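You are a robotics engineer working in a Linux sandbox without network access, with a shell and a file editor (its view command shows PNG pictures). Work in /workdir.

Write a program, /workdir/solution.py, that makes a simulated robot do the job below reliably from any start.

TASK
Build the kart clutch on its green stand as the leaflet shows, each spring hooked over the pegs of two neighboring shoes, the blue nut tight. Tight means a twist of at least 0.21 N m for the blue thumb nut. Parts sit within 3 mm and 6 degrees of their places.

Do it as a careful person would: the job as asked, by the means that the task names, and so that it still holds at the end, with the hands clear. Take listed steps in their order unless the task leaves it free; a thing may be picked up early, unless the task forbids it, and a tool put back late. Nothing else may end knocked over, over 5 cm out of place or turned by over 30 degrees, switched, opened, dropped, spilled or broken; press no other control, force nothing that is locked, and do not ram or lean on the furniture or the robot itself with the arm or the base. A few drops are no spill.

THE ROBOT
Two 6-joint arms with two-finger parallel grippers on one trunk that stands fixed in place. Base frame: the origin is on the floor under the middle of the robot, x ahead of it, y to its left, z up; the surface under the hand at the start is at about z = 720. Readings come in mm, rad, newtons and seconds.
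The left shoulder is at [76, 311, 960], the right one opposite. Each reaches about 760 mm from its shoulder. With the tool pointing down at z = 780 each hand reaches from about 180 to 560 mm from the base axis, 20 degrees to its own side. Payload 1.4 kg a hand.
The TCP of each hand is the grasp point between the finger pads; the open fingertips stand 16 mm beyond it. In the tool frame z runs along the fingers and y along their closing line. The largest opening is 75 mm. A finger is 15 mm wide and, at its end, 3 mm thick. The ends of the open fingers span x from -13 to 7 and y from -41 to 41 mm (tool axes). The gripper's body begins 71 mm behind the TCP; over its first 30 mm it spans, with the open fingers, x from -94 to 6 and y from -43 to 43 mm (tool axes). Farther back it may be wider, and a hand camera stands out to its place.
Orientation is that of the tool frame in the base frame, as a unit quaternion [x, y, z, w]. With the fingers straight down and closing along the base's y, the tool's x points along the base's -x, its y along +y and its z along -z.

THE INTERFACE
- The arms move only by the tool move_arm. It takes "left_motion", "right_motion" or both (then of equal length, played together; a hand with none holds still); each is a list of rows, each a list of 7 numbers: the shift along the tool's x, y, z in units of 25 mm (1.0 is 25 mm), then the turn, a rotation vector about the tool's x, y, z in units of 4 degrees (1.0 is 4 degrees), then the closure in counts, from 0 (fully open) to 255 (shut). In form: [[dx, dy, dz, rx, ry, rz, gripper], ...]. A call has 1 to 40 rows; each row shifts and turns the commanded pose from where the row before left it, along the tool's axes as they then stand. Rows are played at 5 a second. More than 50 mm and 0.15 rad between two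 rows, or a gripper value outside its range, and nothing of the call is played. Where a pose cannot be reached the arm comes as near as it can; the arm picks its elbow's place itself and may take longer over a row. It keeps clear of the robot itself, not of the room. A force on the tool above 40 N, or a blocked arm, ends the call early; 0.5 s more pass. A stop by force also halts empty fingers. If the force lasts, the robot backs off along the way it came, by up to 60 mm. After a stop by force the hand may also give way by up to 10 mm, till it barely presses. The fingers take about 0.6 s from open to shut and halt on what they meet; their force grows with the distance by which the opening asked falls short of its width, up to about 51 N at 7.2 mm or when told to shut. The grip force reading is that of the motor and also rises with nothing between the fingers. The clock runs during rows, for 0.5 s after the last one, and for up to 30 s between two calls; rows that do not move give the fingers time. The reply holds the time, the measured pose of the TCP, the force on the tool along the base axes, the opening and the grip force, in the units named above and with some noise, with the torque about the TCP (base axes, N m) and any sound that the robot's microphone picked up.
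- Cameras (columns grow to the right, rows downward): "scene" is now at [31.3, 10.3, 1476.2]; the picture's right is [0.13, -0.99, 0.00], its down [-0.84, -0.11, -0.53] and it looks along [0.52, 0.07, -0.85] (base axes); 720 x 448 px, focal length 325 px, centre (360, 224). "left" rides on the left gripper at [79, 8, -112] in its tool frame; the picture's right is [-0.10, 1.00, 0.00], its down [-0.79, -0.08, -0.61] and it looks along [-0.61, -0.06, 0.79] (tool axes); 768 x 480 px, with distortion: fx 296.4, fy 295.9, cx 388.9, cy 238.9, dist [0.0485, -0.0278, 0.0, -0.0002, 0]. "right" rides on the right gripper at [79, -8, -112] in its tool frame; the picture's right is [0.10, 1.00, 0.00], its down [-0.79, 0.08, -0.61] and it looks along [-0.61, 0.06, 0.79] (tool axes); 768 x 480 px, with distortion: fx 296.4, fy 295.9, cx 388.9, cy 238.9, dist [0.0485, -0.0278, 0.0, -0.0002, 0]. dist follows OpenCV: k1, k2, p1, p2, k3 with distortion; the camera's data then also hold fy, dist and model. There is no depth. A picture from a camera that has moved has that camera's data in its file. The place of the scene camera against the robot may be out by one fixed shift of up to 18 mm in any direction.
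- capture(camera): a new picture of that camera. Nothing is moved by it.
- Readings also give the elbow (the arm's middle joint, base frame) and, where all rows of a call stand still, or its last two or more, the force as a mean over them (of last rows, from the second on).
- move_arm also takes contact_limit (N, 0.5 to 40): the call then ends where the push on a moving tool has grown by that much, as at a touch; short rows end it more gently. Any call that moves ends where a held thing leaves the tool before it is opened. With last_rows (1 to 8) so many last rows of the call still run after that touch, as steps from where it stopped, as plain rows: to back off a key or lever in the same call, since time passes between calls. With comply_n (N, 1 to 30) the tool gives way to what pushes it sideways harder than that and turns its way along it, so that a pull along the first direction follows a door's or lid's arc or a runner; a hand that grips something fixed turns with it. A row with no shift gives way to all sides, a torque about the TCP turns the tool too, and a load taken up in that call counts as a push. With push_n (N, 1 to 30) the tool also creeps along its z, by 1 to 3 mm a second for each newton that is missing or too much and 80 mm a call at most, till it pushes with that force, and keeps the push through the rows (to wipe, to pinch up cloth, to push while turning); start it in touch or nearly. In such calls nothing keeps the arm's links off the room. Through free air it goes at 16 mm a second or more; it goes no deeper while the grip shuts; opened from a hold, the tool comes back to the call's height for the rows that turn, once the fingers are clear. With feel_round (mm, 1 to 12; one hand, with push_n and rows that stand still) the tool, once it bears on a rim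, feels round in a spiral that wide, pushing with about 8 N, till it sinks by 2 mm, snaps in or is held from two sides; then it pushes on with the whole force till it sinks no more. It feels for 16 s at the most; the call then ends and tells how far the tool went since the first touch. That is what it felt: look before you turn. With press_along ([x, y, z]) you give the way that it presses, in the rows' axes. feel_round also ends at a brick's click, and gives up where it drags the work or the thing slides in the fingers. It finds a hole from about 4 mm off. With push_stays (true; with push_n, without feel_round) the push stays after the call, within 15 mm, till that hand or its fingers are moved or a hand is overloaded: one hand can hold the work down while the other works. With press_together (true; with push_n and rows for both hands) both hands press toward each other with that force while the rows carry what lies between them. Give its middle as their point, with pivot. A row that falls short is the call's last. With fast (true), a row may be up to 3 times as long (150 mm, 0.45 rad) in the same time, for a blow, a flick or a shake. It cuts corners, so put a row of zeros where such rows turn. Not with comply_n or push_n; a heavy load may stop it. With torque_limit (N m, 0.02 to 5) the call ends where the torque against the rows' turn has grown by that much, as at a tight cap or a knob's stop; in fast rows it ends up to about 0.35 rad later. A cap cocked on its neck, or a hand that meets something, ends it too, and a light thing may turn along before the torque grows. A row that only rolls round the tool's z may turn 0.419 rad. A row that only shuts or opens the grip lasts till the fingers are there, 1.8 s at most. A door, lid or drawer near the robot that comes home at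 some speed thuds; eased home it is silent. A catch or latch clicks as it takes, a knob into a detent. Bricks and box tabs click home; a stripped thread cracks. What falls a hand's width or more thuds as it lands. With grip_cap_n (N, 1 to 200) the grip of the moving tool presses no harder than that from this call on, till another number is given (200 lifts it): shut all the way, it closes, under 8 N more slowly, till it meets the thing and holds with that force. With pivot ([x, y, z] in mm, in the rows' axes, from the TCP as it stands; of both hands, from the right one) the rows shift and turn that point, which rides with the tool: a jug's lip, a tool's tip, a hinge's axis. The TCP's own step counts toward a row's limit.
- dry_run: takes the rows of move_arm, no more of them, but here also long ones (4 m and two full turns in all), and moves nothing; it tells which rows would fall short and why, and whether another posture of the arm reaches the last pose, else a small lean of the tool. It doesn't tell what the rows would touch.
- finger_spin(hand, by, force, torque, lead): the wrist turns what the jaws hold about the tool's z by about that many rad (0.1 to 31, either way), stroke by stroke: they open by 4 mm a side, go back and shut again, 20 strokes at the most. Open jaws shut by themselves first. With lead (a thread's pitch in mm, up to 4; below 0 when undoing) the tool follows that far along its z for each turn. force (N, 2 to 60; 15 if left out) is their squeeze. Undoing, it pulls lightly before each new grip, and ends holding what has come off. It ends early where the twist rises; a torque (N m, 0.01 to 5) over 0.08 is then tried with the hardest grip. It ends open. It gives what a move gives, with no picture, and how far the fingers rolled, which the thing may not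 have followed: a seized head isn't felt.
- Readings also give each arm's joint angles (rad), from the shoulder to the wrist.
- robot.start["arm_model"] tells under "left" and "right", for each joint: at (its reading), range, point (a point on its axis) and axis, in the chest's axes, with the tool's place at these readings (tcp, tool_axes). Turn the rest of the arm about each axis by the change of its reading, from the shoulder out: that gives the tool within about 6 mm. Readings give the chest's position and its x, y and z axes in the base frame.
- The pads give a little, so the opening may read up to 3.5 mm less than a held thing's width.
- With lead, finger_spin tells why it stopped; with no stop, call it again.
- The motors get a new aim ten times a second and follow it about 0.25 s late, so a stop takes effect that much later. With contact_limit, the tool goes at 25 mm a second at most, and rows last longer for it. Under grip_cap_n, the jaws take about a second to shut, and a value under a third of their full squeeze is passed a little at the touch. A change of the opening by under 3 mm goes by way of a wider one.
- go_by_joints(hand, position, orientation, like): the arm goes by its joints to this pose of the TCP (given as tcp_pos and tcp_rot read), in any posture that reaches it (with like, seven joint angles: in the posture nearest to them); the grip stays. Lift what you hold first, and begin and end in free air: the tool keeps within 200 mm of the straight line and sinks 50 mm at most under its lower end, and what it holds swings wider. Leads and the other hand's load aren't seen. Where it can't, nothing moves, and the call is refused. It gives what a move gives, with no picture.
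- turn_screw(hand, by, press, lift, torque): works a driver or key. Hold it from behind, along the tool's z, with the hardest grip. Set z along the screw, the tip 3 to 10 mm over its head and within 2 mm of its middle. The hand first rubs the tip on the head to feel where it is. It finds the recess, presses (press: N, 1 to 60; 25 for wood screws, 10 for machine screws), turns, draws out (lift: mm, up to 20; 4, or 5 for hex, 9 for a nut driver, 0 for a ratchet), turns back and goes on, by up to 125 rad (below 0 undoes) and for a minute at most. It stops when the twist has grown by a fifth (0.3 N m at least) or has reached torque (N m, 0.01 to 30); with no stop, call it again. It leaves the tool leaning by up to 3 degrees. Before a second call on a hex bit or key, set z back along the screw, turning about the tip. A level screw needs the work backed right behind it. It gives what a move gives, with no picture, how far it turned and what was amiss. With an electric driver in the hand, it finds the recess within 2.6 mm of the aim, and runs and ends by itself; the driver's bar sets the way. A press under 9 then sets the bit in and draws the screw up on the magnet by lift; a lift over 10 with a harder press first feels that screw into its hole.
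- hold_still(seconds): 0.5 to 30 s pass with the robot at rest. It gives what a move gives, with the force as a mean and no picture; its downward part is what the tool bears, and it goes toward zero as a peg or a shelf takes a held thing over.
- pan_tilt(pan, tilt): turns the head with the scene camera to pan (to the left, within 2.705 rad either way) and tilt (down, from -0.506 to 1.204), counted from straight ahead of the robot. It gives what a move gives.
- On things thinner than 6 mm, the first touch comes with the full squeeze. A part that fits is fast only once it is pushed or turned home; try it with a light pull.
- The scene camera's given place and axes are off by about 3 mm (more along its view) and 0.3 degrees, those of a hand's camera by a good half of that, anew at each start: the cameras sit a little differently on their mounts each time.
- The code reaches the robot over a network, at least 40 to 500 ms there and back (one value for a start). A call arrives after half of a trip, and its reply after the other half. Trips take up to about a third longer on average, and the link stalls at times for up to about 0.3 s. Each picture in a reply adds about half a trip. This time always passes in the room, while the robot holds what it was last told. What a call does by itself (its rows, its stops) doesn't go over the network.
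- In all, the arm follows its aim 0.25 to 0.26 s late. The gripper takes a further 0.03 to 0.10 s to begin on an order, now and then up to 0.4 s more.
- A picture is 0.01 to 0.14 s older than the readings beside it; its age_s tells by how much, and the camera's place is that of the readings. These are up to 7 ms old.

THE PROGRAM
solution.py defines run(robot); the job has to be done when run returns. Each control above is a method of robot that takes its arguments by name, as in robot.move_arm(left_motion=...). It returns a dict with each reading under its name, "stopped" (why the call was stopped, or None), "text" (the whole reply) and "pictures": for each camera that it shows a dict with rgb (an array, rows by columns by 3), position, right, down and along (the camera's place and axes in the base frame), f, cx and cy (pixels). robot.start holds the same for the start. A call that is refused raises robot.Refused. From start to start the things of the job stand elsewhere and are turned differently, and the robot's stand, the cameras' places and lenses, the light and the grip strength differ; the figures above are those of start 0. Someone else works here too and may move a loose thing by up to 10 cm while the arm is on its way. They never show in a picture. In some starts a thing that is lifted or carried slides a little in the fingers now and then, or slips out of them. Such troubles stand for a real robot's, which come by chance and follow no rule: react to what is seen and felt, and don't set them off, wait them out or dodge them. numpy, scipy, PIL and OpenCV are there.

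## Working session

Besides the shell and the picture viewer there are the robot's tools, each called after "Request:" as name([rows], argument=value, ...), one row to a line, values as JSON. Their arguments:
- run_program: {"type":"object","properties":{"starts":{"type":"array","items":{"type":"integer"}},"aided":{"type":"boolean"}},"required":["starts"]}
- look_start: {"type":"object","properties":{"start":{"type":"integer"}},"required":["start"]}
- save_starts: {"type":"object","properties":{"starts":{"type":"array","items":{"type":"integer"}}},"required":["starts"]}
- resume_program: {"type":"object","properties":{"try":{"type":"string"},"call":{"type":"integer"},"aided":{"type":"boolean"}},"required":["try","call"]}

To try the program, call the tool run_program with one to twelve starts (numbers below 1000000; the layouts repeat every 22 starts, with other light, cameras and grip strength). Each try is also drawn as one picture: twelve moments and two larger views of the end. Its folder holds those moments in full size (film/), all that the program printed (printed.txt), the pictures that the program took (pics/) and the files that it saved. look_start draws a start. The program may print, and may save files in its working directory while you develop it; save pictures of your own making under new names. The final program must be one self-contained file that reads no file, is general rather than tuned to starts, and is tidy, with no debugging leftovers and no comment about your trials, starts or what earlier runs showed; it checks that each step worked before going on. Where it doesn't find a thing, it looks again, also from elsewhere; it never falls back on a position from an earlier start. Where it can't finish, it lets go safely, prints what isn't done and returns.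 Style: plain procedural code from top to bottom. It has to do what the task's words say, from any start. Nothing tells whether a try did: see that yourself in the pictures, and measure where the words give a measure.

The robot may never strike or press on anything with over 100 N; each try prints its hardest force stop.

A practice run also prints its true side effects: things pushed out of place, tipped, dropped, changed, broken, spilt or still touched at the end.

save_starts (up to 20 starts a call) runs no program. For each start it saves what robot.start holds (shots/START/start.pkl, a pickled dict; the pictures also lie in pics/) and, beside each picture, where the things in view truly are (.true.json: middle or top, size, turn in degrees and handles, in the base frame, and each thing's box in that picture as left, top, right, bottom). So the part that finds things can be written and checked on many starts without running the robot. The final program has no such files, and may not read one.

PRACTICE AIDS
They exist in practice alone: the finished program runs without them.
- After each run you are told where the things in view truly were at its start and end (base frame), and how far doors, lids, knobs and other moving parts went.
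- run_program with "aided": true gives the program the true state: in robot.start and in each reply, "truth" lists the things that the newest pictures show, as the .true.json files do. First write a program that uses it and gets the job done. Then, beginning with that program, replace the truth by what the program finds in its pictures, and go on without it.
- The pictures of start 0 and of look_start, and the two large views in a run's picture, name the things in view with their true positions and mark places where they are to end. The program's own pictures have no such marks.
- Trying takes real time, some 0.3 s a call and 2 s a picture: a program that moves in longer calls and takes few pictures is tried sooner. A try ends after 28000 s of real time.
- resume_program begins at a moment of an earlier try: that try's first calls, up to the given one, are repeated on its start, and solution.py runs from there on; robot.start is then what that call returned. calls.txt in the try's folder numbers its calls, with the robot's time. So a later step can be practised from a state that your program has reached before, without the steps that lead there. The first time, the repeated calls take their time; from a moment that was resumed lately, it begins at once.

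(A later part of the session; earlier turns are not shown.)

View /workdir/v/a.png

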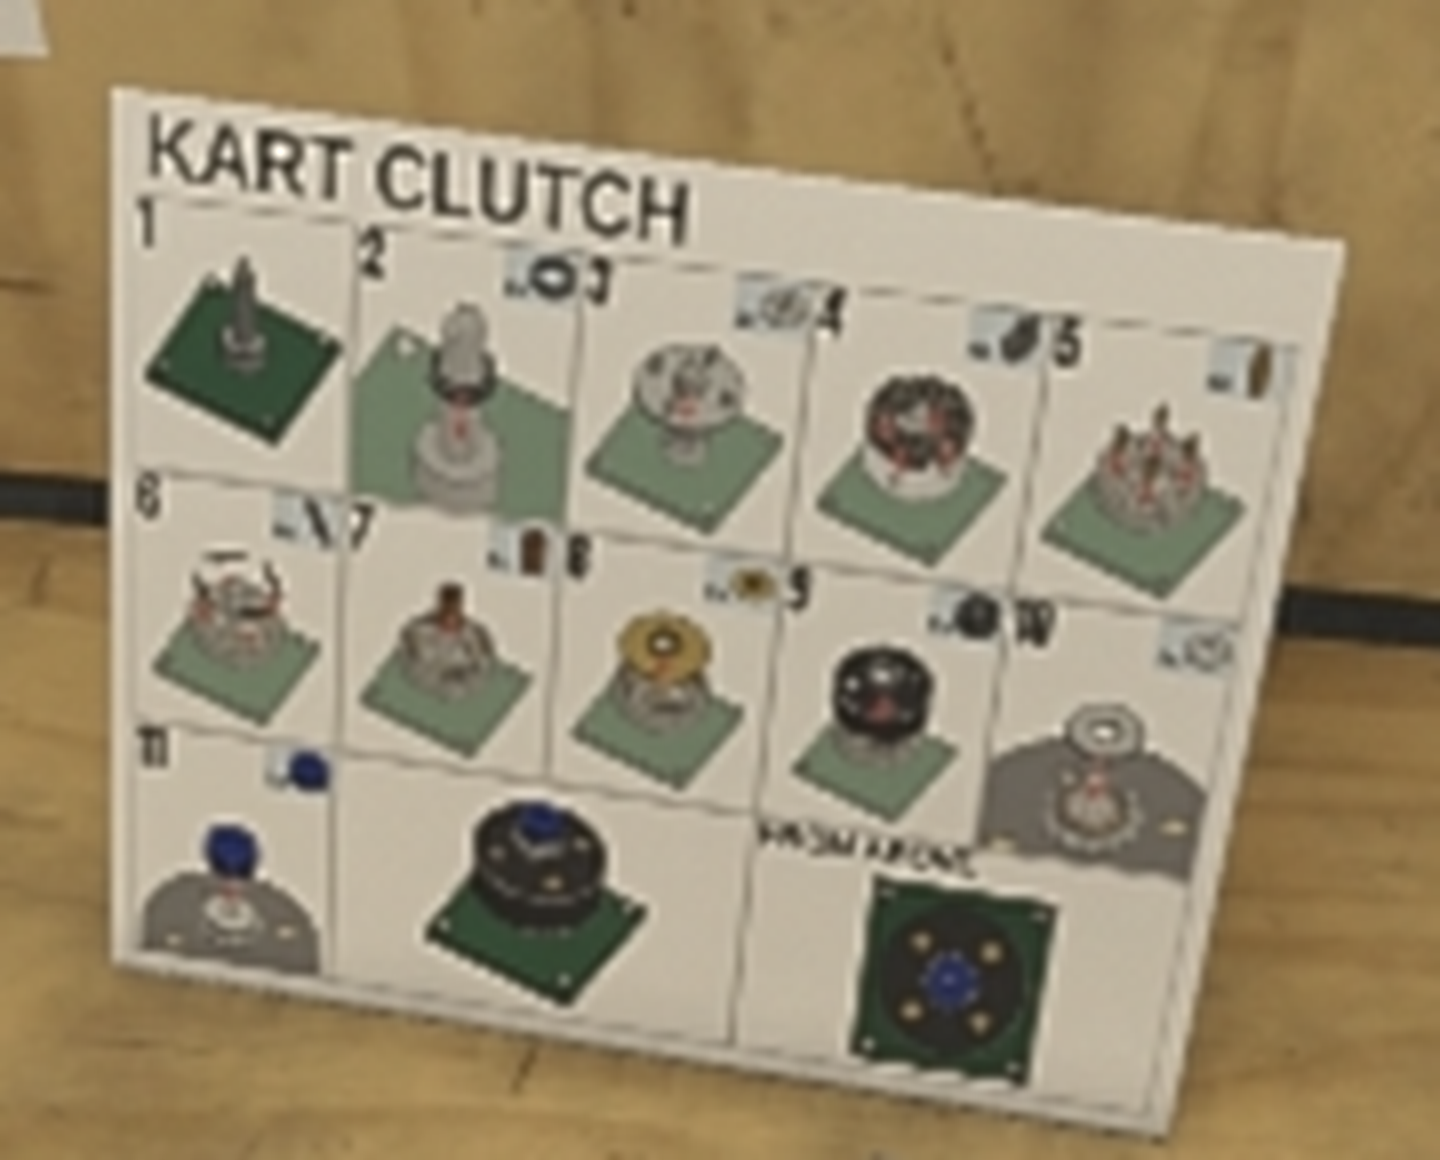

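View /workdir/v/m0.png

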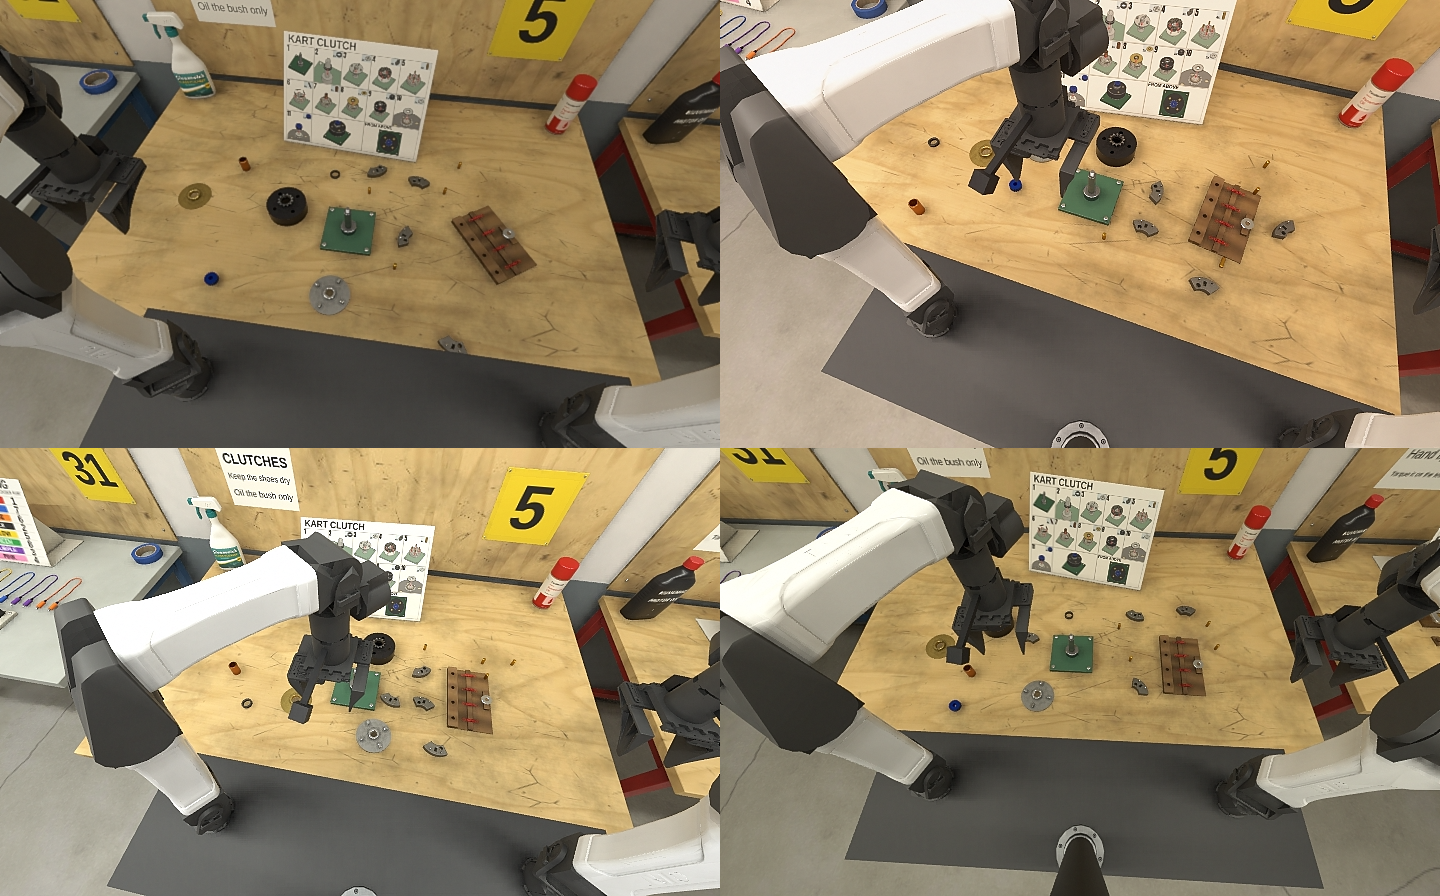

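```bash
cd /workdir; tail -n +150 v/list.txt | grep -v "red spring" | awk '{printf "%s\n",$0}' | sed -e 's/\.0//g' -e 's/\[[0-9]*, [0-9]*, [0-9]*\] \(-\?[0-9]* [0-9]* \[\)/\1/' | head -190
```

```text
9
    black spacer [316, 32, 724] 10 0 [720, 728] 
    brass weight [391, -138, 732] -88 0 [720, 745] 
    brass weight [502, -225, 732] -75 0 [720, 745] 
    bronze bush [563, 125, 740] 75 0 [720, 760] 
    clutch drum [625, 278, 745] 49 0 [720, 770] 
    clutch shoe [296, -192, 732] 88 0 [720, 744] 
    clutch shoe [573, -201, 732] -40 0 [720, 744] 
    clutch shoe [589, 65, 732] 108 0 [720, 744] 
    clutch shoe [591, -89, 732] 107 0 [720, 744] 
    drive plate [466, 211, 729] -76 0 [720, 738] 
    gold grease guard [482, 463, 725] -146 0 [720, 730] 
    thrust washer [490, -393, 733] -90 0 [732, 735] 
10
    black spacer [477, 333, 724] 95 0 [720, 728] 
    brass weight [247, -70, 732] -83 0 [720, 745] 
    brass weight [350, 23, 732] -78 0 [720, 745] 
    brass weight [374, -64, 732] -112 0 [720, 745] 
    brass weight [492, -80, 732] 150 0 [720, 745] 
    bronze bush [443, 169, 740] -89 0 [720, 760] 
    clutch shoe [309, -257, 732] 142 0 [720, 744] 
    clutch shoe [436, -151, 732] -128 0 [720, 744] 
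    clutch shoe [612, 55, 732] 156 0 [720, 744] 
    clutch shoe [619, -89, 732] 148 0 [720, 744] 
    drive plate [315, 158, 729] -151 0 [720, 738] 
    gold grease guard [596, 356, 725] 115 0 [720, 730] 
11
    black spacer [658, 224, 724] -175 0 [720, 728] 
    brass weight [264, -33, 732] 147 0 [720, 745] 
    brass weight [444, -49, 732] 141 0 [720, 745] 
    brass weight [693, -251, 732] 77 0 [720, 745] 
    brass weight [698, -330, 732] 120 0 [720, 745] 
    bronze bush [379, 276, 740] 135 0 [720, 760] 
    clutch shoe [243, -215, 732] 85 0 [720, 744] 
    clutch shoe [328, -32, 732] -50 0 [720, 744] 
    clutch shoe [409, 182, 732] 86 0 [720, 744] 
    clutch shoe [596, -94, 732] 67 0 [720, 744] 
    drive plate [290, 125, 729] -69 0 [720, 738] 
    gold grease guard [518, 323, 725] -86 0 [720, 730] 
12
    black spacer [377, 243, 724] 159 0 [720, 728] 
    brass weight [324, -126, 732] 30 0 [720, 745] 
    brass weight [437, 37, 732] 33 0 [720, 745] 
    brass weight [445, -81, 732] -123 0 [720, 745] 
    brass weight [677, -15, 732] 92 0 [720, 745] 
    bronze bush [230, 136, 740] 13 0 [720, 760] 
    clutch shoe [245, 70, 732] 145 0 [720, 744] 
    clutch shoe [327, 102, 732] 46 0 [720, 744] 
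    clutch shoe [388, -331, 732] 26 0 [720, 744] 
    clutch shoe [565, -11, 732] 38 0 [720, 744] 
    drive plate [390, 393, 729] -41 0 [720, 738] 
    gold grease guard [624, 332, 725] -13 0 [720, 730] 
13
    black spacer [489, -16, 724] 158 0 [720, 728] 
    brass weight [302, -161, 732] 2 0 [720, 745] 
    brass weight [655, 27, 732] 11 0 [720, 745] 
    brass weight [687, 98, 732] -6 0 [720, 745] 
    bronze bush [377, 415, 740] -10 0 [720, 760] 
    clutch drum [564, 278, 745] -88 0 [720, 770] 
    clutch shoe [303, 18, 732] 129 0 [720, 744] 
    clutch shoe [382, -145, 732] -106 0 [720, 744] 
    clutch shoe [407, -385, 732] -93 0 [720, 744] 
    clutch shoe [616, 140, 732] 133 0 [720, 744] 
    drive plate [419, 241, 729] -174 0 [720, 738] 
    gold grease guard [620, 441, 725] 69 0 [720, 730] 
14
    black spacer [476, 109, 724] 142 0 [720, 728] 
    brass weight [405, -245, 732] -31 0 [720, 745] 
    brass weight [528, -156, 732] 18 0 [720, 745] 
    brass weight [569, -286, 732] 112 0 [720, 745] 
    brass weight [628, -107, 732] 22 0 [720, 745] 
    bronze bush [329, 42, 740] 177 0 [720, 760] 
    clutch shoe [349, -195, 732] 153 0 [720, 744] 
    clutch shoe [542, -227, 732] 21 0 [720, 744] 
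    clutch shoe [585, 72, 732] 43 0 [720, 744] 
    clutch shoe [761, -312, 732] -24 0 [720, 744] 
    drive plate [330, 251, 729] -66 0 [720, 738] 
    gold grease guard [585, 364, 725] 138 0 [720, 730] 
15
    black spacer [434, 276, 724] -115 0 [720, 728] 
    brass weight [284, -103, 732] -134 0 [720, 745] 
    brass weight [406, -97, 732] 35 0 [720, 745] 
    brass weight [521, -377, 732] 85 0 [720, 745] 
    bronze bush [233, 220, 740] -147 0 [720, 760] 
    clutch drum [591, 208, 745] -40 0 [720, 770] 
    clutch shoe [211, -239, 732] 4 0 [720, 744] 
    clutch shoe [372, -9, 732] -50 0 [720, 744] 
    clutch shoe [636, 38, 732] 63 0 [720, 744] 
    clutch shoe [665, -107, 732] -143 0 [720, 744] 
    drive plate [303, 109, 729] -81 0 [720, 738] 
    gold grease guard [592, 427, 725] 123 0 [720, 730] 
16
    black spacer [527, 349, 724] 28 0 [720, 728] 
    brass weight [390, 22, 732] -158 0 [720, 745] 
    brass weight [482, -394, 732] 103 0 [720, 745] 
    brass weight [603, 28, 732] -76 0 [720, 745] 
    bronze bush [440, 231, 740] -78 0 [720, 760] 
    clutch drum [694, 95, 745] -113 0 [720, 770] 
    clutch shoe [315, -219, 732] 91 0 [720, 744] 
    clutch shoe [445, -44, 732] 38 0 [720, 744] 
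    clutch shoe [524, -101, 732] -161 0 [720, 744] 
    clutch shoe [682, -82, 732] -105 0 [720, 744] 
    drive plate [332, 196, 729] 25 0 [720, 738] 
    gold grease guard [508, 465, 725] -126 0 [720, 730] 
17
    black spacer [438, 403, 724] -156 0 [720, 728] 
    blue thumb nut [414, 264, 728] 20 0 [720, 736] 
    brass weight [499, -276, 725] 169 90 [718, 731] 
    bronze bush [550, 272, 740] 171 0 [720, 760] 
    clutch drum [466, 78, 745] -35 0 [720, 770] 
    clutch shoe [288, -219, 732] 153 0 [720, 744] 
    clutch shoe [506, -535, 732] 163 0 [720, 744] 
    clutch shoe [517, -180, 732] -19 0 [720, 744] 
    clutch shoe [673, -238, 732] 128 0 [720, 744] 
    drive plate [675, -13, 729] -7 0 [720, 738] 
    gold grease guard [630, 197, 725] -1 0 [720, 730] 
    thrust washer [544, -421, 733] -100 0 [732, 735] 
18
    black spacer [212, 283, 724] -146 0 [720, 728] 
    brass weight [229, -245, 732] -162 0 [720, 745] 
    brass weight [338, 2, 732] -62 0 [720, 745] 
    brass weight [456, -46, 732] 35 0 [720, 745] 
    brass weight [698, -184, 732] 122 0 [720, 745] 
    bronze bush [732, 421, 740] -97 0 [720, 760] 
    clutch shoe [428, -105, 732] -10 0 [720, 744] 
    clutch shoe [541, -394, 732] -165 0 [720, 744] 
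    clutch shoe [557, 34, 732] -58 0 [720, 744] 
    clutch shoe [600, -63, 732] 167 0 [720, 744] 
    drive plate [384, 234, 729] -146 0 [720, 738] 
    gold grease guard [321, 467, 725] 128 0 [720, 730] 
19
    black spacer [345, -71, 724] 140 0 [720, 728] 
    brass weight [489, -159, 732] 108 0 [720, 745] 
    brass weight [502, -489, 732] 74 0 [720, 745] 
    brass weight [548, -151, 732] -5 0 [720, 745] 
    brass weight [658, -276, 732] -1 0 [720, 745] 
    bronze bush [322, 157, 740] -165 0 [720, 760] 
    clutch drum [652, 179, 745] 23 0 [720, 770] 
    clutch shoe [317, -155, 732] 173 0 [720, 744] 
    clutch shoe [611, 24, 732] 86 0 [720, 744] 
    clutch shoe [657, -170, 732] -121 0 [720, 744] 
    clutch shoe [663, -47, 732] 146 0 [720, 744] 
    drive plate [435, 153, 729] -52 0 [720, 738] 
    gold grease guard [468, 367, 725] -73 0 [720, 730] 
```

View /workdir/v/m8.png

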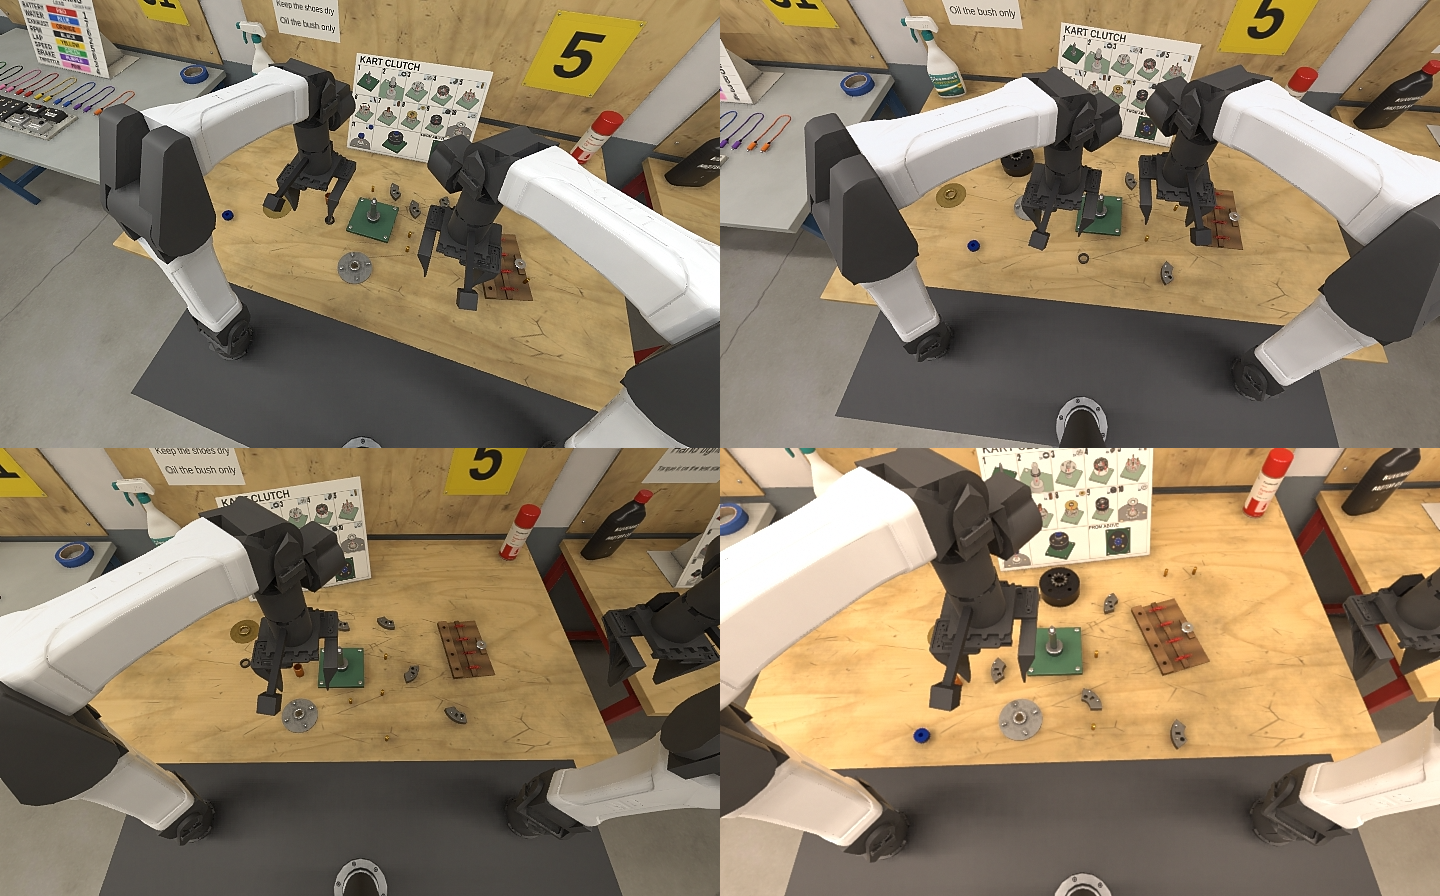

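View /workdir/v/m16.png

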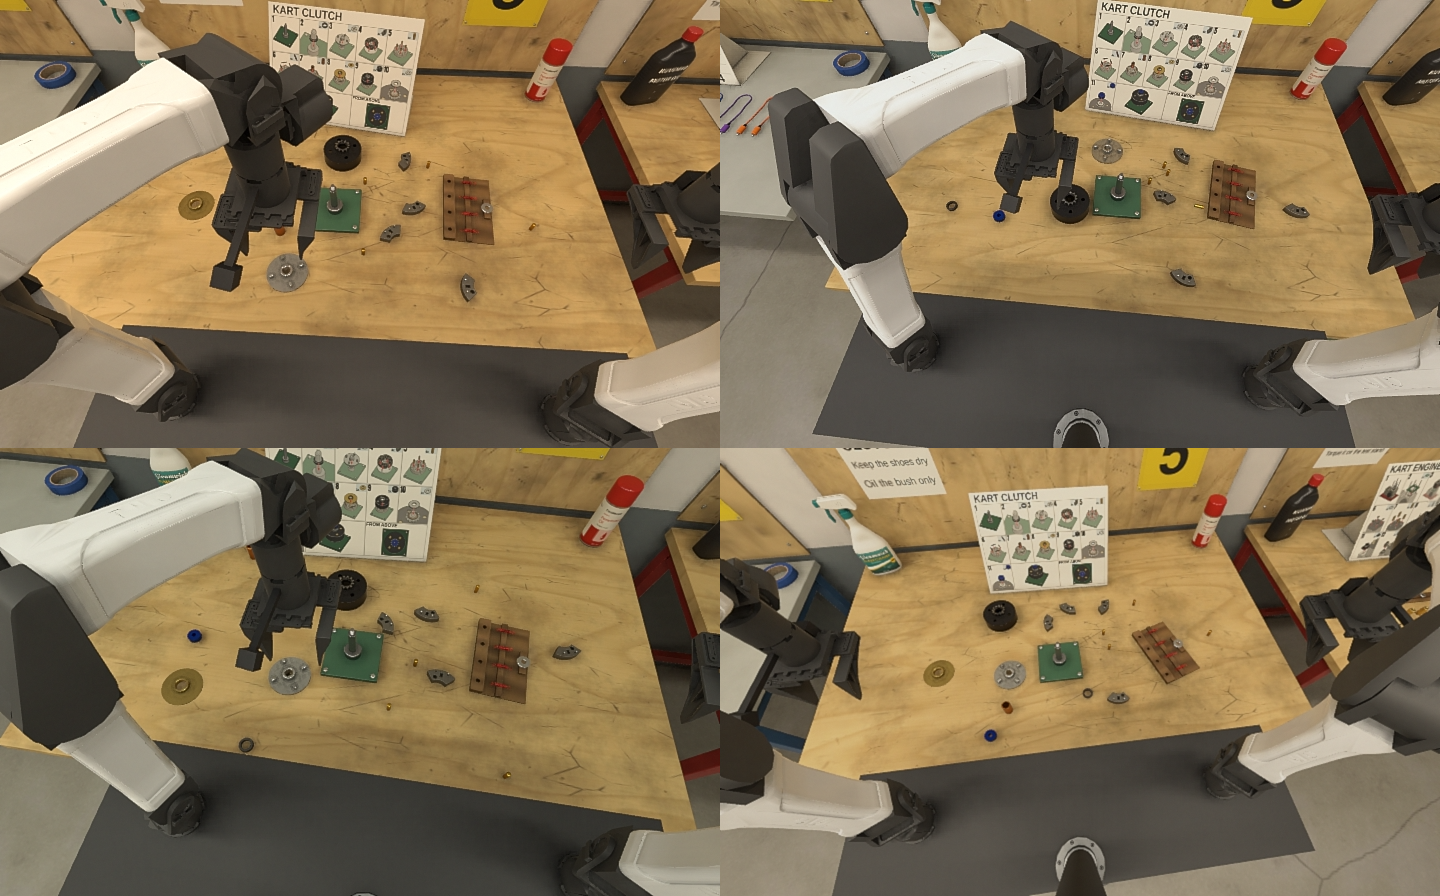

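```bash
cd /workdir; cat > kin0.py <<'E'
import pickle, numpy as np
from scipy.spatial.transform import Rotation as Rot
np.set_printoptions(precision=3,suppress=True,linewidth=150)
def zero_model(m):
    P=np.array(m['point'],float);A=np.array(m['axis'],float);q=np.array(m['at']);t=np.array(m['tcp'],float);T=np.array(m['tool_axes'],float)
    for i in range(6,-1,-1):
        if i==2: continue
        R=Rot.from_rotvec(-q[i]*A[i]/np.linalg.norm(A[i])).as_matrix()
        for j in range(i+1,7):
            P[j]=P[i]+R@(P[j]-P[i]);A[j]=R@A[j]
        t=P[i]+R@(t-P[i]);T=(R@T.T).T
    return P,A,t,T
for s in (0,1,9):
    st=pickle.load(open(f'shots/{s}/start.pkl','rb'))
    for h in ('left','right'):
        P,A,t,T=zero_model(st['arm_model'][h]);print(s,h);print(np.c_[P,A]);print(t,T.ravel())
    print(st['chest position'],st['chest axes'],st['head pan, tilt'], {c:(p['f'],p['cx'],p['cy'],p.get('dist')) for c,p in st['pictures'].items()})
E
python3 kin0.py
cat > solution.py <<'E'
import numpy as np, json
def run(robot):
    print([a for a in dir(robot) if not a.startswith('_')])
    print(json.dumps(robot.start['truth'])[:6000])
    def show(n,r):
        print('==',n, list(r.get('pictures',{}).keys()), r['stopped']); print(r['text'][:900])
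    r=robot.move_arm(left_motion=[[0,0,0,0,0,0,0]]*3); show('still',r); print(r.keys())
    r=robot.move_arm(left_motion=[[0,0,0,0,0,0,0]]*3); show('still',r)
    r=robot.move_arm(left_motion=[[-1,0,0,0,0,0,0]]*4); show('x100',r)
    r=robot.move_arm(left_motion=[[0,0,0,0,0,0,0]]*3); show('still',r)
    r=robot.move_arm(left_motion=[[0,0,0,0,0,0,0]]*3); show('still',r)
    r=robot.hold_still(seconds=1); show('hold',r)
    r=robot.capture(camera='left'); show('cap',r); print(r.keys())
    r=robot.dry_run(left_motion=[[-16,0,8,0,0,0,0]]); print(r)
    r=robot.pan_tilt(pan=0.1,tilt=1.0); show('pt',r)
E
```

```text
0 left
[[ 60.    300.    -40.9     0.      0.     -1.   ]
 [ 79.973 299.967   0.     -0.      1.      0.   ]
 [ 79.973 299.967   0.      0.      0.      0.   ]
 [ 80.025 299.96  263.965  -0.      1.      0.   ]
 [ 20.041 299.988 508.921  -0.      1.      0.   ]
 [-19.465 299.948 582.939  -1.     -0.      0.   ]
 [ 20.022 264.661 583.028  -0.      1.      0.   ]]
[ 64.02  133.654 582.988] [ 1.  0.  0. -0.  0.  1.  0. -1. -0.]
0 right
[[  60.    -300.     -40.9      0.       0.       1.   ]
 [  80.014 -299.95     0.      -0.       1.       0.   ]
 [  80.014 -299.95     0.       0.       0.       0.   ]
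 [  80.014 -299.937  263.99    -0.       1.       0.   ]
 [  19.958 -299.938  508.991   -0.       1.      -0.   ]
 [ -19.568 -300.004  583.012    1.       0.       0.   ]
 [  19.973 -264.723  582.955    0.       1.      -0.   ]]
[  63.977 -133.649  583.027] [ 1.  0.  0.  0. -0. -1.  0.  1. -0.]
[-0.2, 0.1, 959.9] [[1.0, -0.0002, 0.0], [0.0002, 1.0, 0.0], [0.0, 0.0, 1.0]] [0.133, 1.018] {'scene': (325.3, 360.0, 224.0, None), 'right': (296.4, 388.9, 238.9, array([ 0.049, -0.028,  0.   , -0.   ,  0.   ])), 'left': (296.4, 388.9, 238.9, array([ 0.049, -0.028,  0.   , -0.   ,  0.   ]))}
1 left
[[ 60.    300.    -40.9     0.      0.     -1.   ]
 [ 79.962 299.946   0.     -0.      1.      0.   ]
 [ 79.962 299.946   0.      0.      0.      0.   ]
 [ 80.01  299.962 264.012  -0.      1.      0.   ]
 [ 20.01  299.987 508.942  -0.      1.      0.   ]
 [-19.495 300.02  582.974  -1.     -0.     -0.   ]
 [ 19.951 264.751 582.982   0.      1.     -0.   ]]
[ 63.997 133.714 582.994] [ 1.  0.  0.  0.  0.  1. -0. -1.  0.]
1 right
[[  60.    -300.     -40.9      0.       0.       1.   ]
 [  80.039 -299.963    0.      -0.       1.       0.   ]
 [  80.039 -299.963    0.       0.       0.       0.   ]
 [  80.063 -299.995  263.967   -0.       1.      -0.   ]
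 [  20.029 -299.946  508.902   -0.       1.      -0.   ]
 [ -19.514 -300.021  582.89     1.       0.       0.   ]
 [  20.021 -264.69   582.895   -0.       1.       0.   ]]
[  64.04  -133.658  582.878] [ 1.  0. -0. -0. -0. -1. -0.  1.  0.]
[-0.2, -0.0, 960.2] [[1.0, 0.0, 0.0], [0.0, 1.0, 0.0], [0.0, 0.0, 1.0]] [0.342, 1.093] {'scene': (345.1, 360.0, 224.0, None), 'right': (296.4, 388.9, 238.9, array([ 0.049, -0.028,  0.   , -0.   ,  0.   ])), 'left': (296.4, 388.9, 238.9, array([ 0.049, -0.028,  0.   , -0.   ,  0.   ]))}
9 left
[[ 60.    300.    -40.9     0.      0.     -1.   ]
 [ 80.021 299.952   0.     -0.      1.      0.   ]
 [ 80.021 299.952   0.      0.      0.      0.   ]
 [ 79.999 299.948 264.04   -0.      1.      0.   ]
 [ 20.015 299.948 509.105  -0.      1.     -0.   ]
 [-19.43  299.918 583.166  -1.     -0.      0.   ]
 [ 20.073 264.67  583.268  -0.      1.      0.   ]]
[ 64.142 133.654 583.258] [ 1.  0. -0.  0. -0.  1.  0. -1. -0.]
9 right
[[  60.    -300.     -40.9      0.       0.       1.   ]
 [  79.946 -299.996    0.      -0.       1.       0.   ]
 [  79.946 -299.996    0.       0.       0.       0.   ]
 [  80.01  -299.985  263.972   -0.       1.       0.   ]
 [  19.963 -299.942  508.959   -0.       1.       0.   ]
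 [ -19.539 -300.007  582.921    1.       0.       0.   ]
 [  19.93  -264.673  582.952   -0.       1.       0.   ]]
[  64.006 -133.727  582.957] [ 1.  0.  0.  0. -0. -1. -0.  1.  0.]
[-0.0, 0.1, 960.1] [[1.0, -0.0002, 0.0], [0.0002, 1.0, 0.0], [0.0, 0.0, 1.0]] [0.11, 1.073] {'scene': (287.5, 360.0, 224.0, None), 'right': (296.4, 388.9, 238.9, array([ 0.049, -0.028,  0.   , -0.   ,  0.   ])), 'left': (296.4, 388.9, 238.9, array([ 0.049, -0.028,  0.   , -0.   ,  0.   ]))}
```

Request:
run_program(starts=[0], aided=true)

```text
start 0: the program ran to its end; ended at 9 s after 9 calls; force stops 0; side effects: none; picture: runs/003_start0/film.png
truly, at the start (base frame, mm): black spacer middle [645.0, 170.0, 724.0], turned 79.0 degrees; drive plate middle [281.0, 117.0, 729.0], turned 153.0 degrees; clutch shoe middle [203.0, -167.0, 732.0], turned 162.0 degrees; brass weight middle [593.0, 62.0, 732.0], turned 81.0 degrees; red spring middle [415.0, -314.0, 735.0], turned -57.0 degrees; clutch shoe middle [645.0, -75.0, 732.0], turned -12.0 degrees; brass weight middle [724.0, -192.0, 732.0], turned 175.0 degrees; red spring middle [457.0, -287.0, 735.0], turned -57.0 degrees; clutch shoe middle [670.0, 49.0, 732.0], turned -151.0 degrees; brass weight middle [371.0, -28.0, 732.0], turned 152.0 degrees; red spring middle [499.0, -260.0, 735.0], turned -57.0 degrees; clutch shoe middle [459.0, -47.0, 732.0], turned 73.0 degrees; brass weight middle [621.0, -149.0, 732.0], turned -118.0 degrees; red spring middle [541.0, -233.0, 735.0], turned -57.0 degrees; bronze bush middle [633.0, 437.0, 740.0], turned -106.0 degrees; gold grease guard middle [514.0, 549.0, 725.0], turned 106.0 degrees
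truly, at the end (base frame, mm): black spacer middle [645.0, 170.0, 724.0], turned 79.0 degrees; drive plate middle [281.0, 117.0, 729.0], turned 153.0 degrees; clutch shoe middle [203.0, -167.0, 732.0], turned 162.0 degrees; brass weight middle [593.0, 62.0, 732.0], turned 81.0 degrees; red spring middle [415.0, -314.0, 735.0], turned -57.0 degrees; clutch shoe middle [645.0, -75.0, 732.0], turned -12.0 degrees; brass weight middle [724.0, -192.0, 732.0], turned 175.0 degrees; red spring middle [457.0, -287.0, 735.0], turned -57.0 degrees; clutch shoe middle [670.0, 49.0, 732.0], turned -151.0 degrees; brass weight middle [371.0, -28.0, 732.0], turned 152.0 degrees; red spring middle [499.0, -260.0, 735.0], turned -57.0 degrees; clutch shoe middle [459.0, -47.0, 732.0], turned 73.0 degrees; brass weight middle [621.0, -149.0, 732.0], turned -118.0 degrees; red spring middle [541.0, -233.0, 735.0], turned -57.0 degrees; bronze bush middle [633.0, 437.0, 740.0], turned -106.0 degrees; gold grease guard middle [514.0, 549.0, 725.0], turned 106.0 degrees
'tilt': 0, 'foot_top_z': [720.0, 745.0]}, {'name': 'red spring', 'centre': [415.0, -314.0, 735.0], 'size': [45.0, 8.0, 8.0], 'yaw': -57.0, 'tilt': 0, 'foot_top_z': [731.0, 739.0]}, {'name': 'clutch shoe', 'centre': [645.0, -75.0, 732.0], 'size': [32.0, 64.0, 24.0], 'yaw': -12.0, 'tilt': 0, 'foot_top_z': [720.0, 744.0]}, {'name': 'brass weight', 'centre': [724.0, -192.0, 732.0], 'size': [9.0, 9.0, 25.0], 'yaw': 175.0, 'tilt': 0, 'foot_top_z': [720.0, 745.0]}, {'name': 'red spring', 'centre': [457.0, -287.0, 735.0], 'size': [45.0, 8.0, 8.0], 'yaw': -57.0, 'tilt': 0, 'foot_top_z': [731.0, 739.0]}, {'name': 'clutch shoe', 'centre': [670.0, 49.0, 732.0], 'size': [32.0, 64.0, 24.0], 'yaw': -151.0, 'tilt': 0, 'foot_top_z': [720.0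, 744.0]}, {'name': 'brass weight', 'centre': [371.0, -28.0, 732.0], 'size': [9.0, 9.0, 25.0], 'yaw': 152.0, 'tilt': 0, 'foot_top_z': [720.0, 745.0]}, {'name': 'red spring', 'centre': [499.0, -260.0, 735.0], 'size': [45.0, 8.0, 8.0], 'yaw': -57.0, 'tilt': 0, 'foot_top_z': [731.0, 739.0]}, {'name': 'clutch shoe', 'centre': [459.0, -47.0, 732.0], 'size': [32.0, 64.0, 24.0], 'yaw': 73.0, 'tilt': 0, 'foot_top_z': [720.0, 744.0]}, {'name': 'brass weight', 'centre': [621.0, -149.0, 732.0], 'size': [9.0, 9.0, 25.0], 'yaw': -118.0, 'tilt': 0, 'foot_top_z': [720.0, 745.0]}, {'name': 'red spring', 'centre': [541.0, -233.0, 735.0], 'size': [45.0, 8.0, 8.0], 'yaw': -57.0, 'tilt': 0, 'foot_top_z': [731.0, 739.0]}, {'name': 'bronze bush', 'centre': [633.0, 437.0, 740.0], 'size': [25.0, 25.0, 40.0], 'yaw': -106.0, 'tilt': 0, 'foot_top_z': [720.0, 760.0]}, {'name': 'gold grease guard', 'centre': [514.0, 549.0, 725.0], 'size': [92.0, 92.0, 10.0], 'yaw': 106.0, 'tilt': 0, 'foot_top_z': [720.0, 730.0]}], 'pictures': {}}
== pt [] None
t: 8.9
left_tcp_pos: [353.7, 473.0, 1006.9]
left_tcp_rot: [-0.003, 1.0, 0.007, 0.003]
left_ft_force: [-6.5, -3.4, -3.9]
left_wrist_torque: [0.03, -0.04, -0.08]
left_opening: 75.0
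left_grasp_force: 0.0
left_joint angles: [-0.469, 0.426, 0.0, 1.197, 1.508, 1.581, -0.463]
left_elbow: [173.3, 357.1, 1201.7]
right_tcp_pos: [270.5, -457.1, 984.0]
right_tcp_rot: [0.006, 1.0, -0.002, -0.004]
right_ft_force: [0.0, -0.6, -0.4]
right_wrist_torque: [0.0, 0.02, -0.01]
right_opening: 74.9
right_grasp_force: 0.1
right_joint angles: [-0.55, 0.106, 0.0, 1.698, 1.34, 1.58, -0.536]
right_elbow: [100.8, -323.4, 1222.0]
chest position: [-0.2, 0.1, 959.9]
chest axes: [[1.0, 0.0, 0.0], [0.0, 1.0, 0.0], [0.0, 0.0, 1.0]]
head pan, tilt: [0.099, 0.998]
```

```bash
cd /workdir; ls -R runs/003_start0 | head -40; cat runs/003_start0/calls.txt; grep -v "^right_\|^chest\|^head" runs/003_start0/printed.txt | cut -c1-600 | head -120
```

```text
runs/003_start0:
calls.txt
film
film.png
pics
printed.txt
solution.py

runs/003_start0/film:
00_0s.png
01_0s.png
02_0s.png
03_6s.png
04_6s.png
05_6s.png
06_6s.png
07_6s.png
08_6s.png
09_9s.png
10_9s.png
11_9s.png

runs/003_start0/pics:
000_left.json
000_left.png
000_right.json
000_right.png
000_scene.json
000_scene.png
008_left.json
008_left.png
1 1.2 s move_arm
2 2.4 s move_arm
3 3.8 s move_arm
4 4.9 s move_arm
5 6.1 s move_arm
6 7.7 s hold_still
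7 7.7 s capture
8 7.8 s dry_run
9 8.9 s pan_tilt
['Refused', 'start']
[{"name": "black spacer", "centre": [645.0, 170.0, 724.0], "size": [30.0, 30.0, 8.0], "yaw": 79.0, "tilt": 0, "foot_top_z": [720.0, 728.0]}, {"name": "drive plate", "centre": [281.0, 117.0, 729.0], "size": [96.0, 96.0, 18.0], "yaw": 153.0, "tilt": 0, "foot_top_z": [720.0, 738.0]}, {"name": "clutch shoe", "centre": [203.0, -167.0, 732.0], "size": [32.0, 64.0, 24.0], "yaw": 162.0, "tilt": 0, "foot_top_z": [720.0, 744.0]}, {"name": "brass weight", "centre": [593.0, 62.0, 732.0], "size": [9.0, 9.0, 25.0], "yaw": 81.0, "tilt": 0, "foot_top_z": [720.0, 745.0]}, {"name": "red spring", "centre": [415.
== still [] None
t: 1.2
left_tcp_pos: [256.2, 469.6, 1006.7]
left_tcp_rot: [-0.005, 1.0, 0.006, -0.003]
left_ft_force: [-0.4, -0.8, 0.1]
left_mean force: [-0.13, 0.03, -0.13]
left_wrist_torque: [-0.01, 0.01, 0.0]
left_opening: 75.0
left_grasp_force: 0.1
left_joint angles: [-0.609, 0.086, 0.0, 1.632, 1.421, 1.583, -0.597]
left_elbow: [96.3, 322.3, 1225.5]
left joints allow a turn about the tool's z of: [1.396, -2.793]
dict_keys(['stopped', 'text', 't', 'left_tcp_pos', 'left_tcp_rot', 'left_ft_force', 'left_mean force', 'left_wrist_torque', 'left_opening', 'left_grasp_force', 'left_joint angles', 'left_elbow', 'right_tcp_pos', 'right_tcp_rot', 'right_ft_force', 'right_mean force', 'right_wrist_torque', 'right_opening', 'right_grasp_force', 'right_joint angles', 'right_elbow', "left joints allow a turn about the tool's z of", 'chest position', 'chest axes', 'head pan, tilt', 'truth', 'pictures'])
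== still [] None
t: 2.4
left_tcp_pos: [256.2, 469.6, 1006.7]
left_tcp_rot: [-0.005, 1.0, 0.006, -0.003]
left_ft_force: [0.7, 0.1, 0.4]
left_mean force: [-0.15, 0.2, 0.03]
left_wrist_torque: [-0.01, -0.02, 0.0]
left_opening: 75.0
left_grasp_force: 0.0
left_joint angles: [-0.609, 0.086, 0.0, 1.632, 1.421, 1.583, -0.597]
left_elbow: [96.3, 322.3, 1225.5]
left joints allow a turn about the tool's z of: [1.396, -2.793]
== x100 [] None
t: 3.8
left_tcp_pos: [355.8, 474.5, 1006.1]
left_tcp_rot: [0.001, 1.0, 0.01, 0.007]
left_ft_force: [-6.0, -3.0, -4.4]
left_wrist_torque: [0.05, -0.05, -0.06]
left_opening: 75.0
left_grasp_force: 0.1
left_joint angles: [-0.469, 0.424, 0.0, 1.201, 1.494, 1.581, -0.471]
left_elbow: [176.6, 359.3, 1201.4]
left joints allow a turn about the tool's z of: [1.571, -2.618]
== still [] None
t: 4.9
left_tcp_pos: [353.3, 473.0, 1006.8]
left_tcp_rot: [-0.003, 1.0, 0.007, 0.002]
left_ft_force: [-7.8, -2.2, -4.2]
left_mean force: [-7.32, -2.37, -3.96]
left_wrist_torque: [0.03, -0.08, -0.11]
left_opening: 75.0
left_grasp_force: 0.1
left_joint angles: [-0.469, 0.426, 0.0, 1.199, 1.508, 1.581, -0.464]
left_elbow: [173.3, 357.1, 1201.7]
left joints allow a turn about the tool's z of: [1.571, -2.618]
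== still [] None
t: 6.1
left_tcp_pos: [353.4, 473.0, 1006.8]
left_tcp_rot: [-0.003, 1.0, 0.007, 0.002]
left_ft_force: [-6.4, -1.9, -3.9]
left_mean force: [-7.2, -2.47, -4.49]
left_wrist_torque: [0.03, -0.08, -0.08]
left_opening: 75.0
left_grasp_force: 0.0
left_joint angles: [-0.469, 0.426, 0.0, 1.199, 1.508, 1.581, -0.464]
left_elbow: [173.3, 357.1, 1201.7]
left joints allow a turn about the tool's z of: [1.571, -2.618]
== hold [] None
t: 7.7
left_tcp_pos: [353.6, 473.0, 1006.9]
left_tcp_rot: [-0.003, 1.0, 0.007, 0.002]
left_ft_force: [-7.5, -2.6, -3.4]
left_mean force: [-6.99, -2.38, -4.05]
left_wrist_torque: [0.01, -0.06, -0.08]
left_opening: 75.0
left_grasp_force: 0.1
left_joint angles: [-0.469, 0.426, 0.0, 1.199, 1.508, 1.581, -0.464]
left_elbow: [173.3, 357.1, 1201.7]
== cap ['left'] None
taken
dict_keys(['stopped', 'text', 'taken', 'truth', 'pictures'])
{'stopped': None, 'text': 'left hand would fall short: row 1 (row 1: joint 4 at its end (1 is at the shoulder); short by 373.0 mm and 0.0 rad; no clear posture reaches the last pose from here)', 'left hand would fall short': 'row 1 (row 1: joint 4 at its end (1 is at the shoulder); short by 373.0 mm and 0.0 rad; no clear posture reaches the last pose from here)', 'truth': [{'name': 'black spacer', 'centre': [645.0, 170.0, 724.0], 'size': [30.0, 30.0, 8.0], 'yaw': 79.0, 'tilt': 0, 'foot_top_z': [720.0, 728.0]}, {'name': 'drive plate', 'centre': [281.0, 117.0, 729.0], 'size': [96.0, 96.0, 18.0],
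== pt [] None
t: 8.9
left_tcp_pos: [353.7, 473.0, 1006.9]
left_tcp_rot: [-0.003, 1.0, 0.007, 0.003]
left_ft_force: [-6.5, -3.4, -3.9]
left_wrist_torque: [0.03, -0.04, -0.08]
left_opening: 75.0
left_grasp_force: 0.0
left_joint angles: [-0.469, 0.426, 0.0, 1.197, 1.508, 1.581, -0.463]
left_elbow: [173.3, 357.1, 1201.7]
```

```bash
cd /workdir; mkdir -p src; cat > src/kin.py <<'E'
import math
import numpy as np
import cv2
from scipy.spatial.transform import Rotation

SIDE = {"left": 1.0, "right": -1.0}
LIMITS = np.array([[-2.583, 3.019], [-1.535, 2.059], [0.035, 3.054], [-1.535, 1.535], [0.035, 3.106], [-2.059, 2.059]])
UP = np.array([0.0, 0.0, 1.0])


def unit(v):
    v = np.asarray(v, float)
    return v / np.linalg.norm(v)


def rot(v):
    return cv2.Rodrigues(np.asarray(v, float))[0]


def rotvec(R):
    return Rotation.from_matrix(R).as_rotvec()


def pose(R=None, p=(0, 0, 0)):
    T = np.eye(4)
    if R is not None:
        T[:3, :3] = R
    T[:3, 3] = p
    return T


def inv(T):
    return pose(T[:3, :3].T, -T[:3, :3].T @ T[:3, 3])


def apply(T, pts):
    return np.asarray(pts, float) @ T[:3, :3].T + T[:3, 3]


def wrap(a):
    return (a + math.pi) % (2 * math.pi) - math.pi


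def geometry(hand):
    s = SIDE[hand]
    points = np.array([[60, 300 * s, 960], [80, 300 * s, 960], [80, 300 * s, 1224], [20, 300 * s, 1469], [20, 300 * s, 1543], [20, 300 * s, 1543]], float)
    axes = np.array([[0, 0, -s], [0, 1, 0], [0, 1, 0], [0, 1, 0], [-s, 0, 0], [0, 1, 0]], float)
    tool = pose(np.array([[1, 0, 0], [0, 0, s], [0, -s, 0]], float).T, [64, 133.7 * s, 1543])
    return points, axes, tool


def chain(hand, q):
    points, axes, tool = geometry(hand)
    T = np.eye(4)
    P, A = [], []
    for p, a, angle in zip(points, axes, q):
        P.append(apply(T, p))
        A.append(T[:3, :3] @ a)
        R = rot(a * angle)
        T = T @ pose(R, p - R @ p)
    return T @ tool, np.array(P), np.array(A)


def fk(hand, q):
    return chain(hand, q)[0]


def ik(hand, T):
    """Joint angles (elbow up) for a tool pose, or None."""
    s = SIDE[hand]
    w = T[:3, 3] - 44 * T[:3, 0] - 166.3 * T[:3, 2] - [60, 300 * s, 960]
    az = math.atan2(w[1], w[0])
    R = rot([0, 0, -az]) @ T[:3, :3]
    z = R[:, 2]
    q5 = math.acos(np.clip(-s * z[1], -1, 1))
    pitch = math.atan2(z[0], z[2]) % (2 * math.pi)
    r = math.hypot(w[0], w[1]) - 20 - 74 * math.sin(pitch)
    h = w[2] - 74 * math.cos(pitch)
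    fore, bend = math.hypot(60, 245), math.atan2(60, 245)
    c = (r * r + h * h - 264 ** 2 - fore ** 2) / (2 * 264 * fore)
    if abs(c) > 1:
        return None
    e = math.acos(c)
    q2 = math.atan2(r, h) - math.atan2(fore * math.sin(e), 264 + fore * math.cos(e))
    q3 = e + bend
    x = rot([s * q5, 0, 0]) @ rot([0, -pitch, 0]) @ R[:, 0]
    return np.array([-s * az, q2, q3, wrap(pitch - q2 - q3), q5, math.atan2(-x[2], x[0])])


def margin(q):
    if q is None:
        return -1.0
    return min(np.min(q - LIMITS[:, 0]), np.min(LIMITS[:, 1] - q), q[2] - 0.45)


def tool_axes(azimuth, tilt=0.0, roll=0.0):
    """Fingers down, leaning by tilt toward azimuth, camera at the back, then rolled about the fingers."""
    return rot([0, 0, azimuth]) @ rot([0, -tilt, 0]) @ np.diag([-1.0, 1.0, -1.0]) @ rot([0, 0, roll])


def joints(reply, hand):
    return np.delete(np.array(reply[hand + "_joint angles"], float), 2)


def read_pose(reply, hand):
    return pose(Rotation.from_quat(reply[hand + "_tcp_rot"]).as_matrix(), reply[hand + "_tcp_pos"])


def camera_pose(pic):
    R = np.array([pic["right"], pic["down"], pic["along"]], float).T
    u, _, vt = np.linalg.svd(R)
    return pose(u @ vt, pic["position"])
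E
cat > t1.py <<'E'
import sys,pickle; sys.path.insert(0,'src')
from kin import *
np.set_printoptions(precision=4,suppress=True,linewidth=150)
for s in (0,1,9,5,12):
    st=pickle.load(open(f'shots/{s}/start.pkl','rb'))
    for h in SIDE:
        q=joints(st,h);T=fk(h,q);Tr=read_pose(st,h)
        C=inv(Tr)@camera_pose(st['pictures'][h])
        print(h,(inv(Tr)@T)[:3,3],rotvec((inv(Tr)@T)[:3,:3]),ik(h,T)-q,'cam',C[:3,3],rotvec(C[:3,:3]))
E
python3 t1.py
```

```text
left [-0.1586  0.0695  0.2386] [ 0.0005 -0.0012 -0.002 ] [ 0.  0.  0. -0.  0.  0.] cam [  77.6237    6.6319 -112.9693] [-0.4985 -0.5489  1.601 ]
right [-0.4208  0.0588 -0.2855] [ 0.0026 -0.0012 -0.002 ] [ 0. -0.  0. -0.  0.  0.] cam [  78.4239   -7.4888 -112.8487] [-0.5332 -0.4855  1.4162]
left [ 0.1139  0.2435 -0.1974] [-0.0016 -0.001  -0.    ] [ 0. -0. -0.  0.  0.  0.] cam [  80.2284    9.5022 -113.3499] [-0.4968 -0.5465  1.6028]
right [-0.2826  0.045  -0.5873] [ 0.0011 -0.0038 -0.0001] [ 0. -0.  0.  0.  0.  0.] cam [  79.7202   -7.4238 -112.7331] [-0.5334 -0.4846  1.4152]
left [-0.5192  0.1578 -0.1453] [-0.0001 -0.0027 -0.    ] [-0.  0. -0.  0.  0. -0.] cam [  77.9854    8.5333 -112.8032] [-0.4967 -0.5479  1.6019]
right [0.4318 0.2264 0.3224] [-0.001   0.0027 -0.    ] [-0. -0.  0. -0.  0. -0.] cam [  78.7863   -7.028  -112.3857] [-0.533  -0.483   1.4173]
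left [-0.0892  0.1241  0.0154] [ 0.0013 -0.002   0.0001] [-0.  0. -0.  0.  0. -0.] cam [  80.3549    7.4856 -112.6834] [-0.4965 -0.5487  1.6005]
right [-0.0112 -0.3633 -0.2082] [-0.0004 -0.002  -0.    ] [-0.  0. -0.  0.  0. -0.] cam [  79.4889   -8.0013 -112.4956] [-0.5355 -0.4831  1.4152]
left [-0.1869  0.366   0.1153] [-0.0008  0.0001  0.0001] [ 0. -0. -0.  0.  0.  0.] cam [  80.5058    7.4286 -112.941 ] [-0.4953 -0.5458  1.6019]
right [-0.6901  0.148  -0.1254] [ 0.0025 -0.0022 -0.002 ] [-0. -0.  0. -0.  0. -0.] cam [  79.1506   -7.6351 -112.6177] [-0.5323 -0.4837  1.4141]
```

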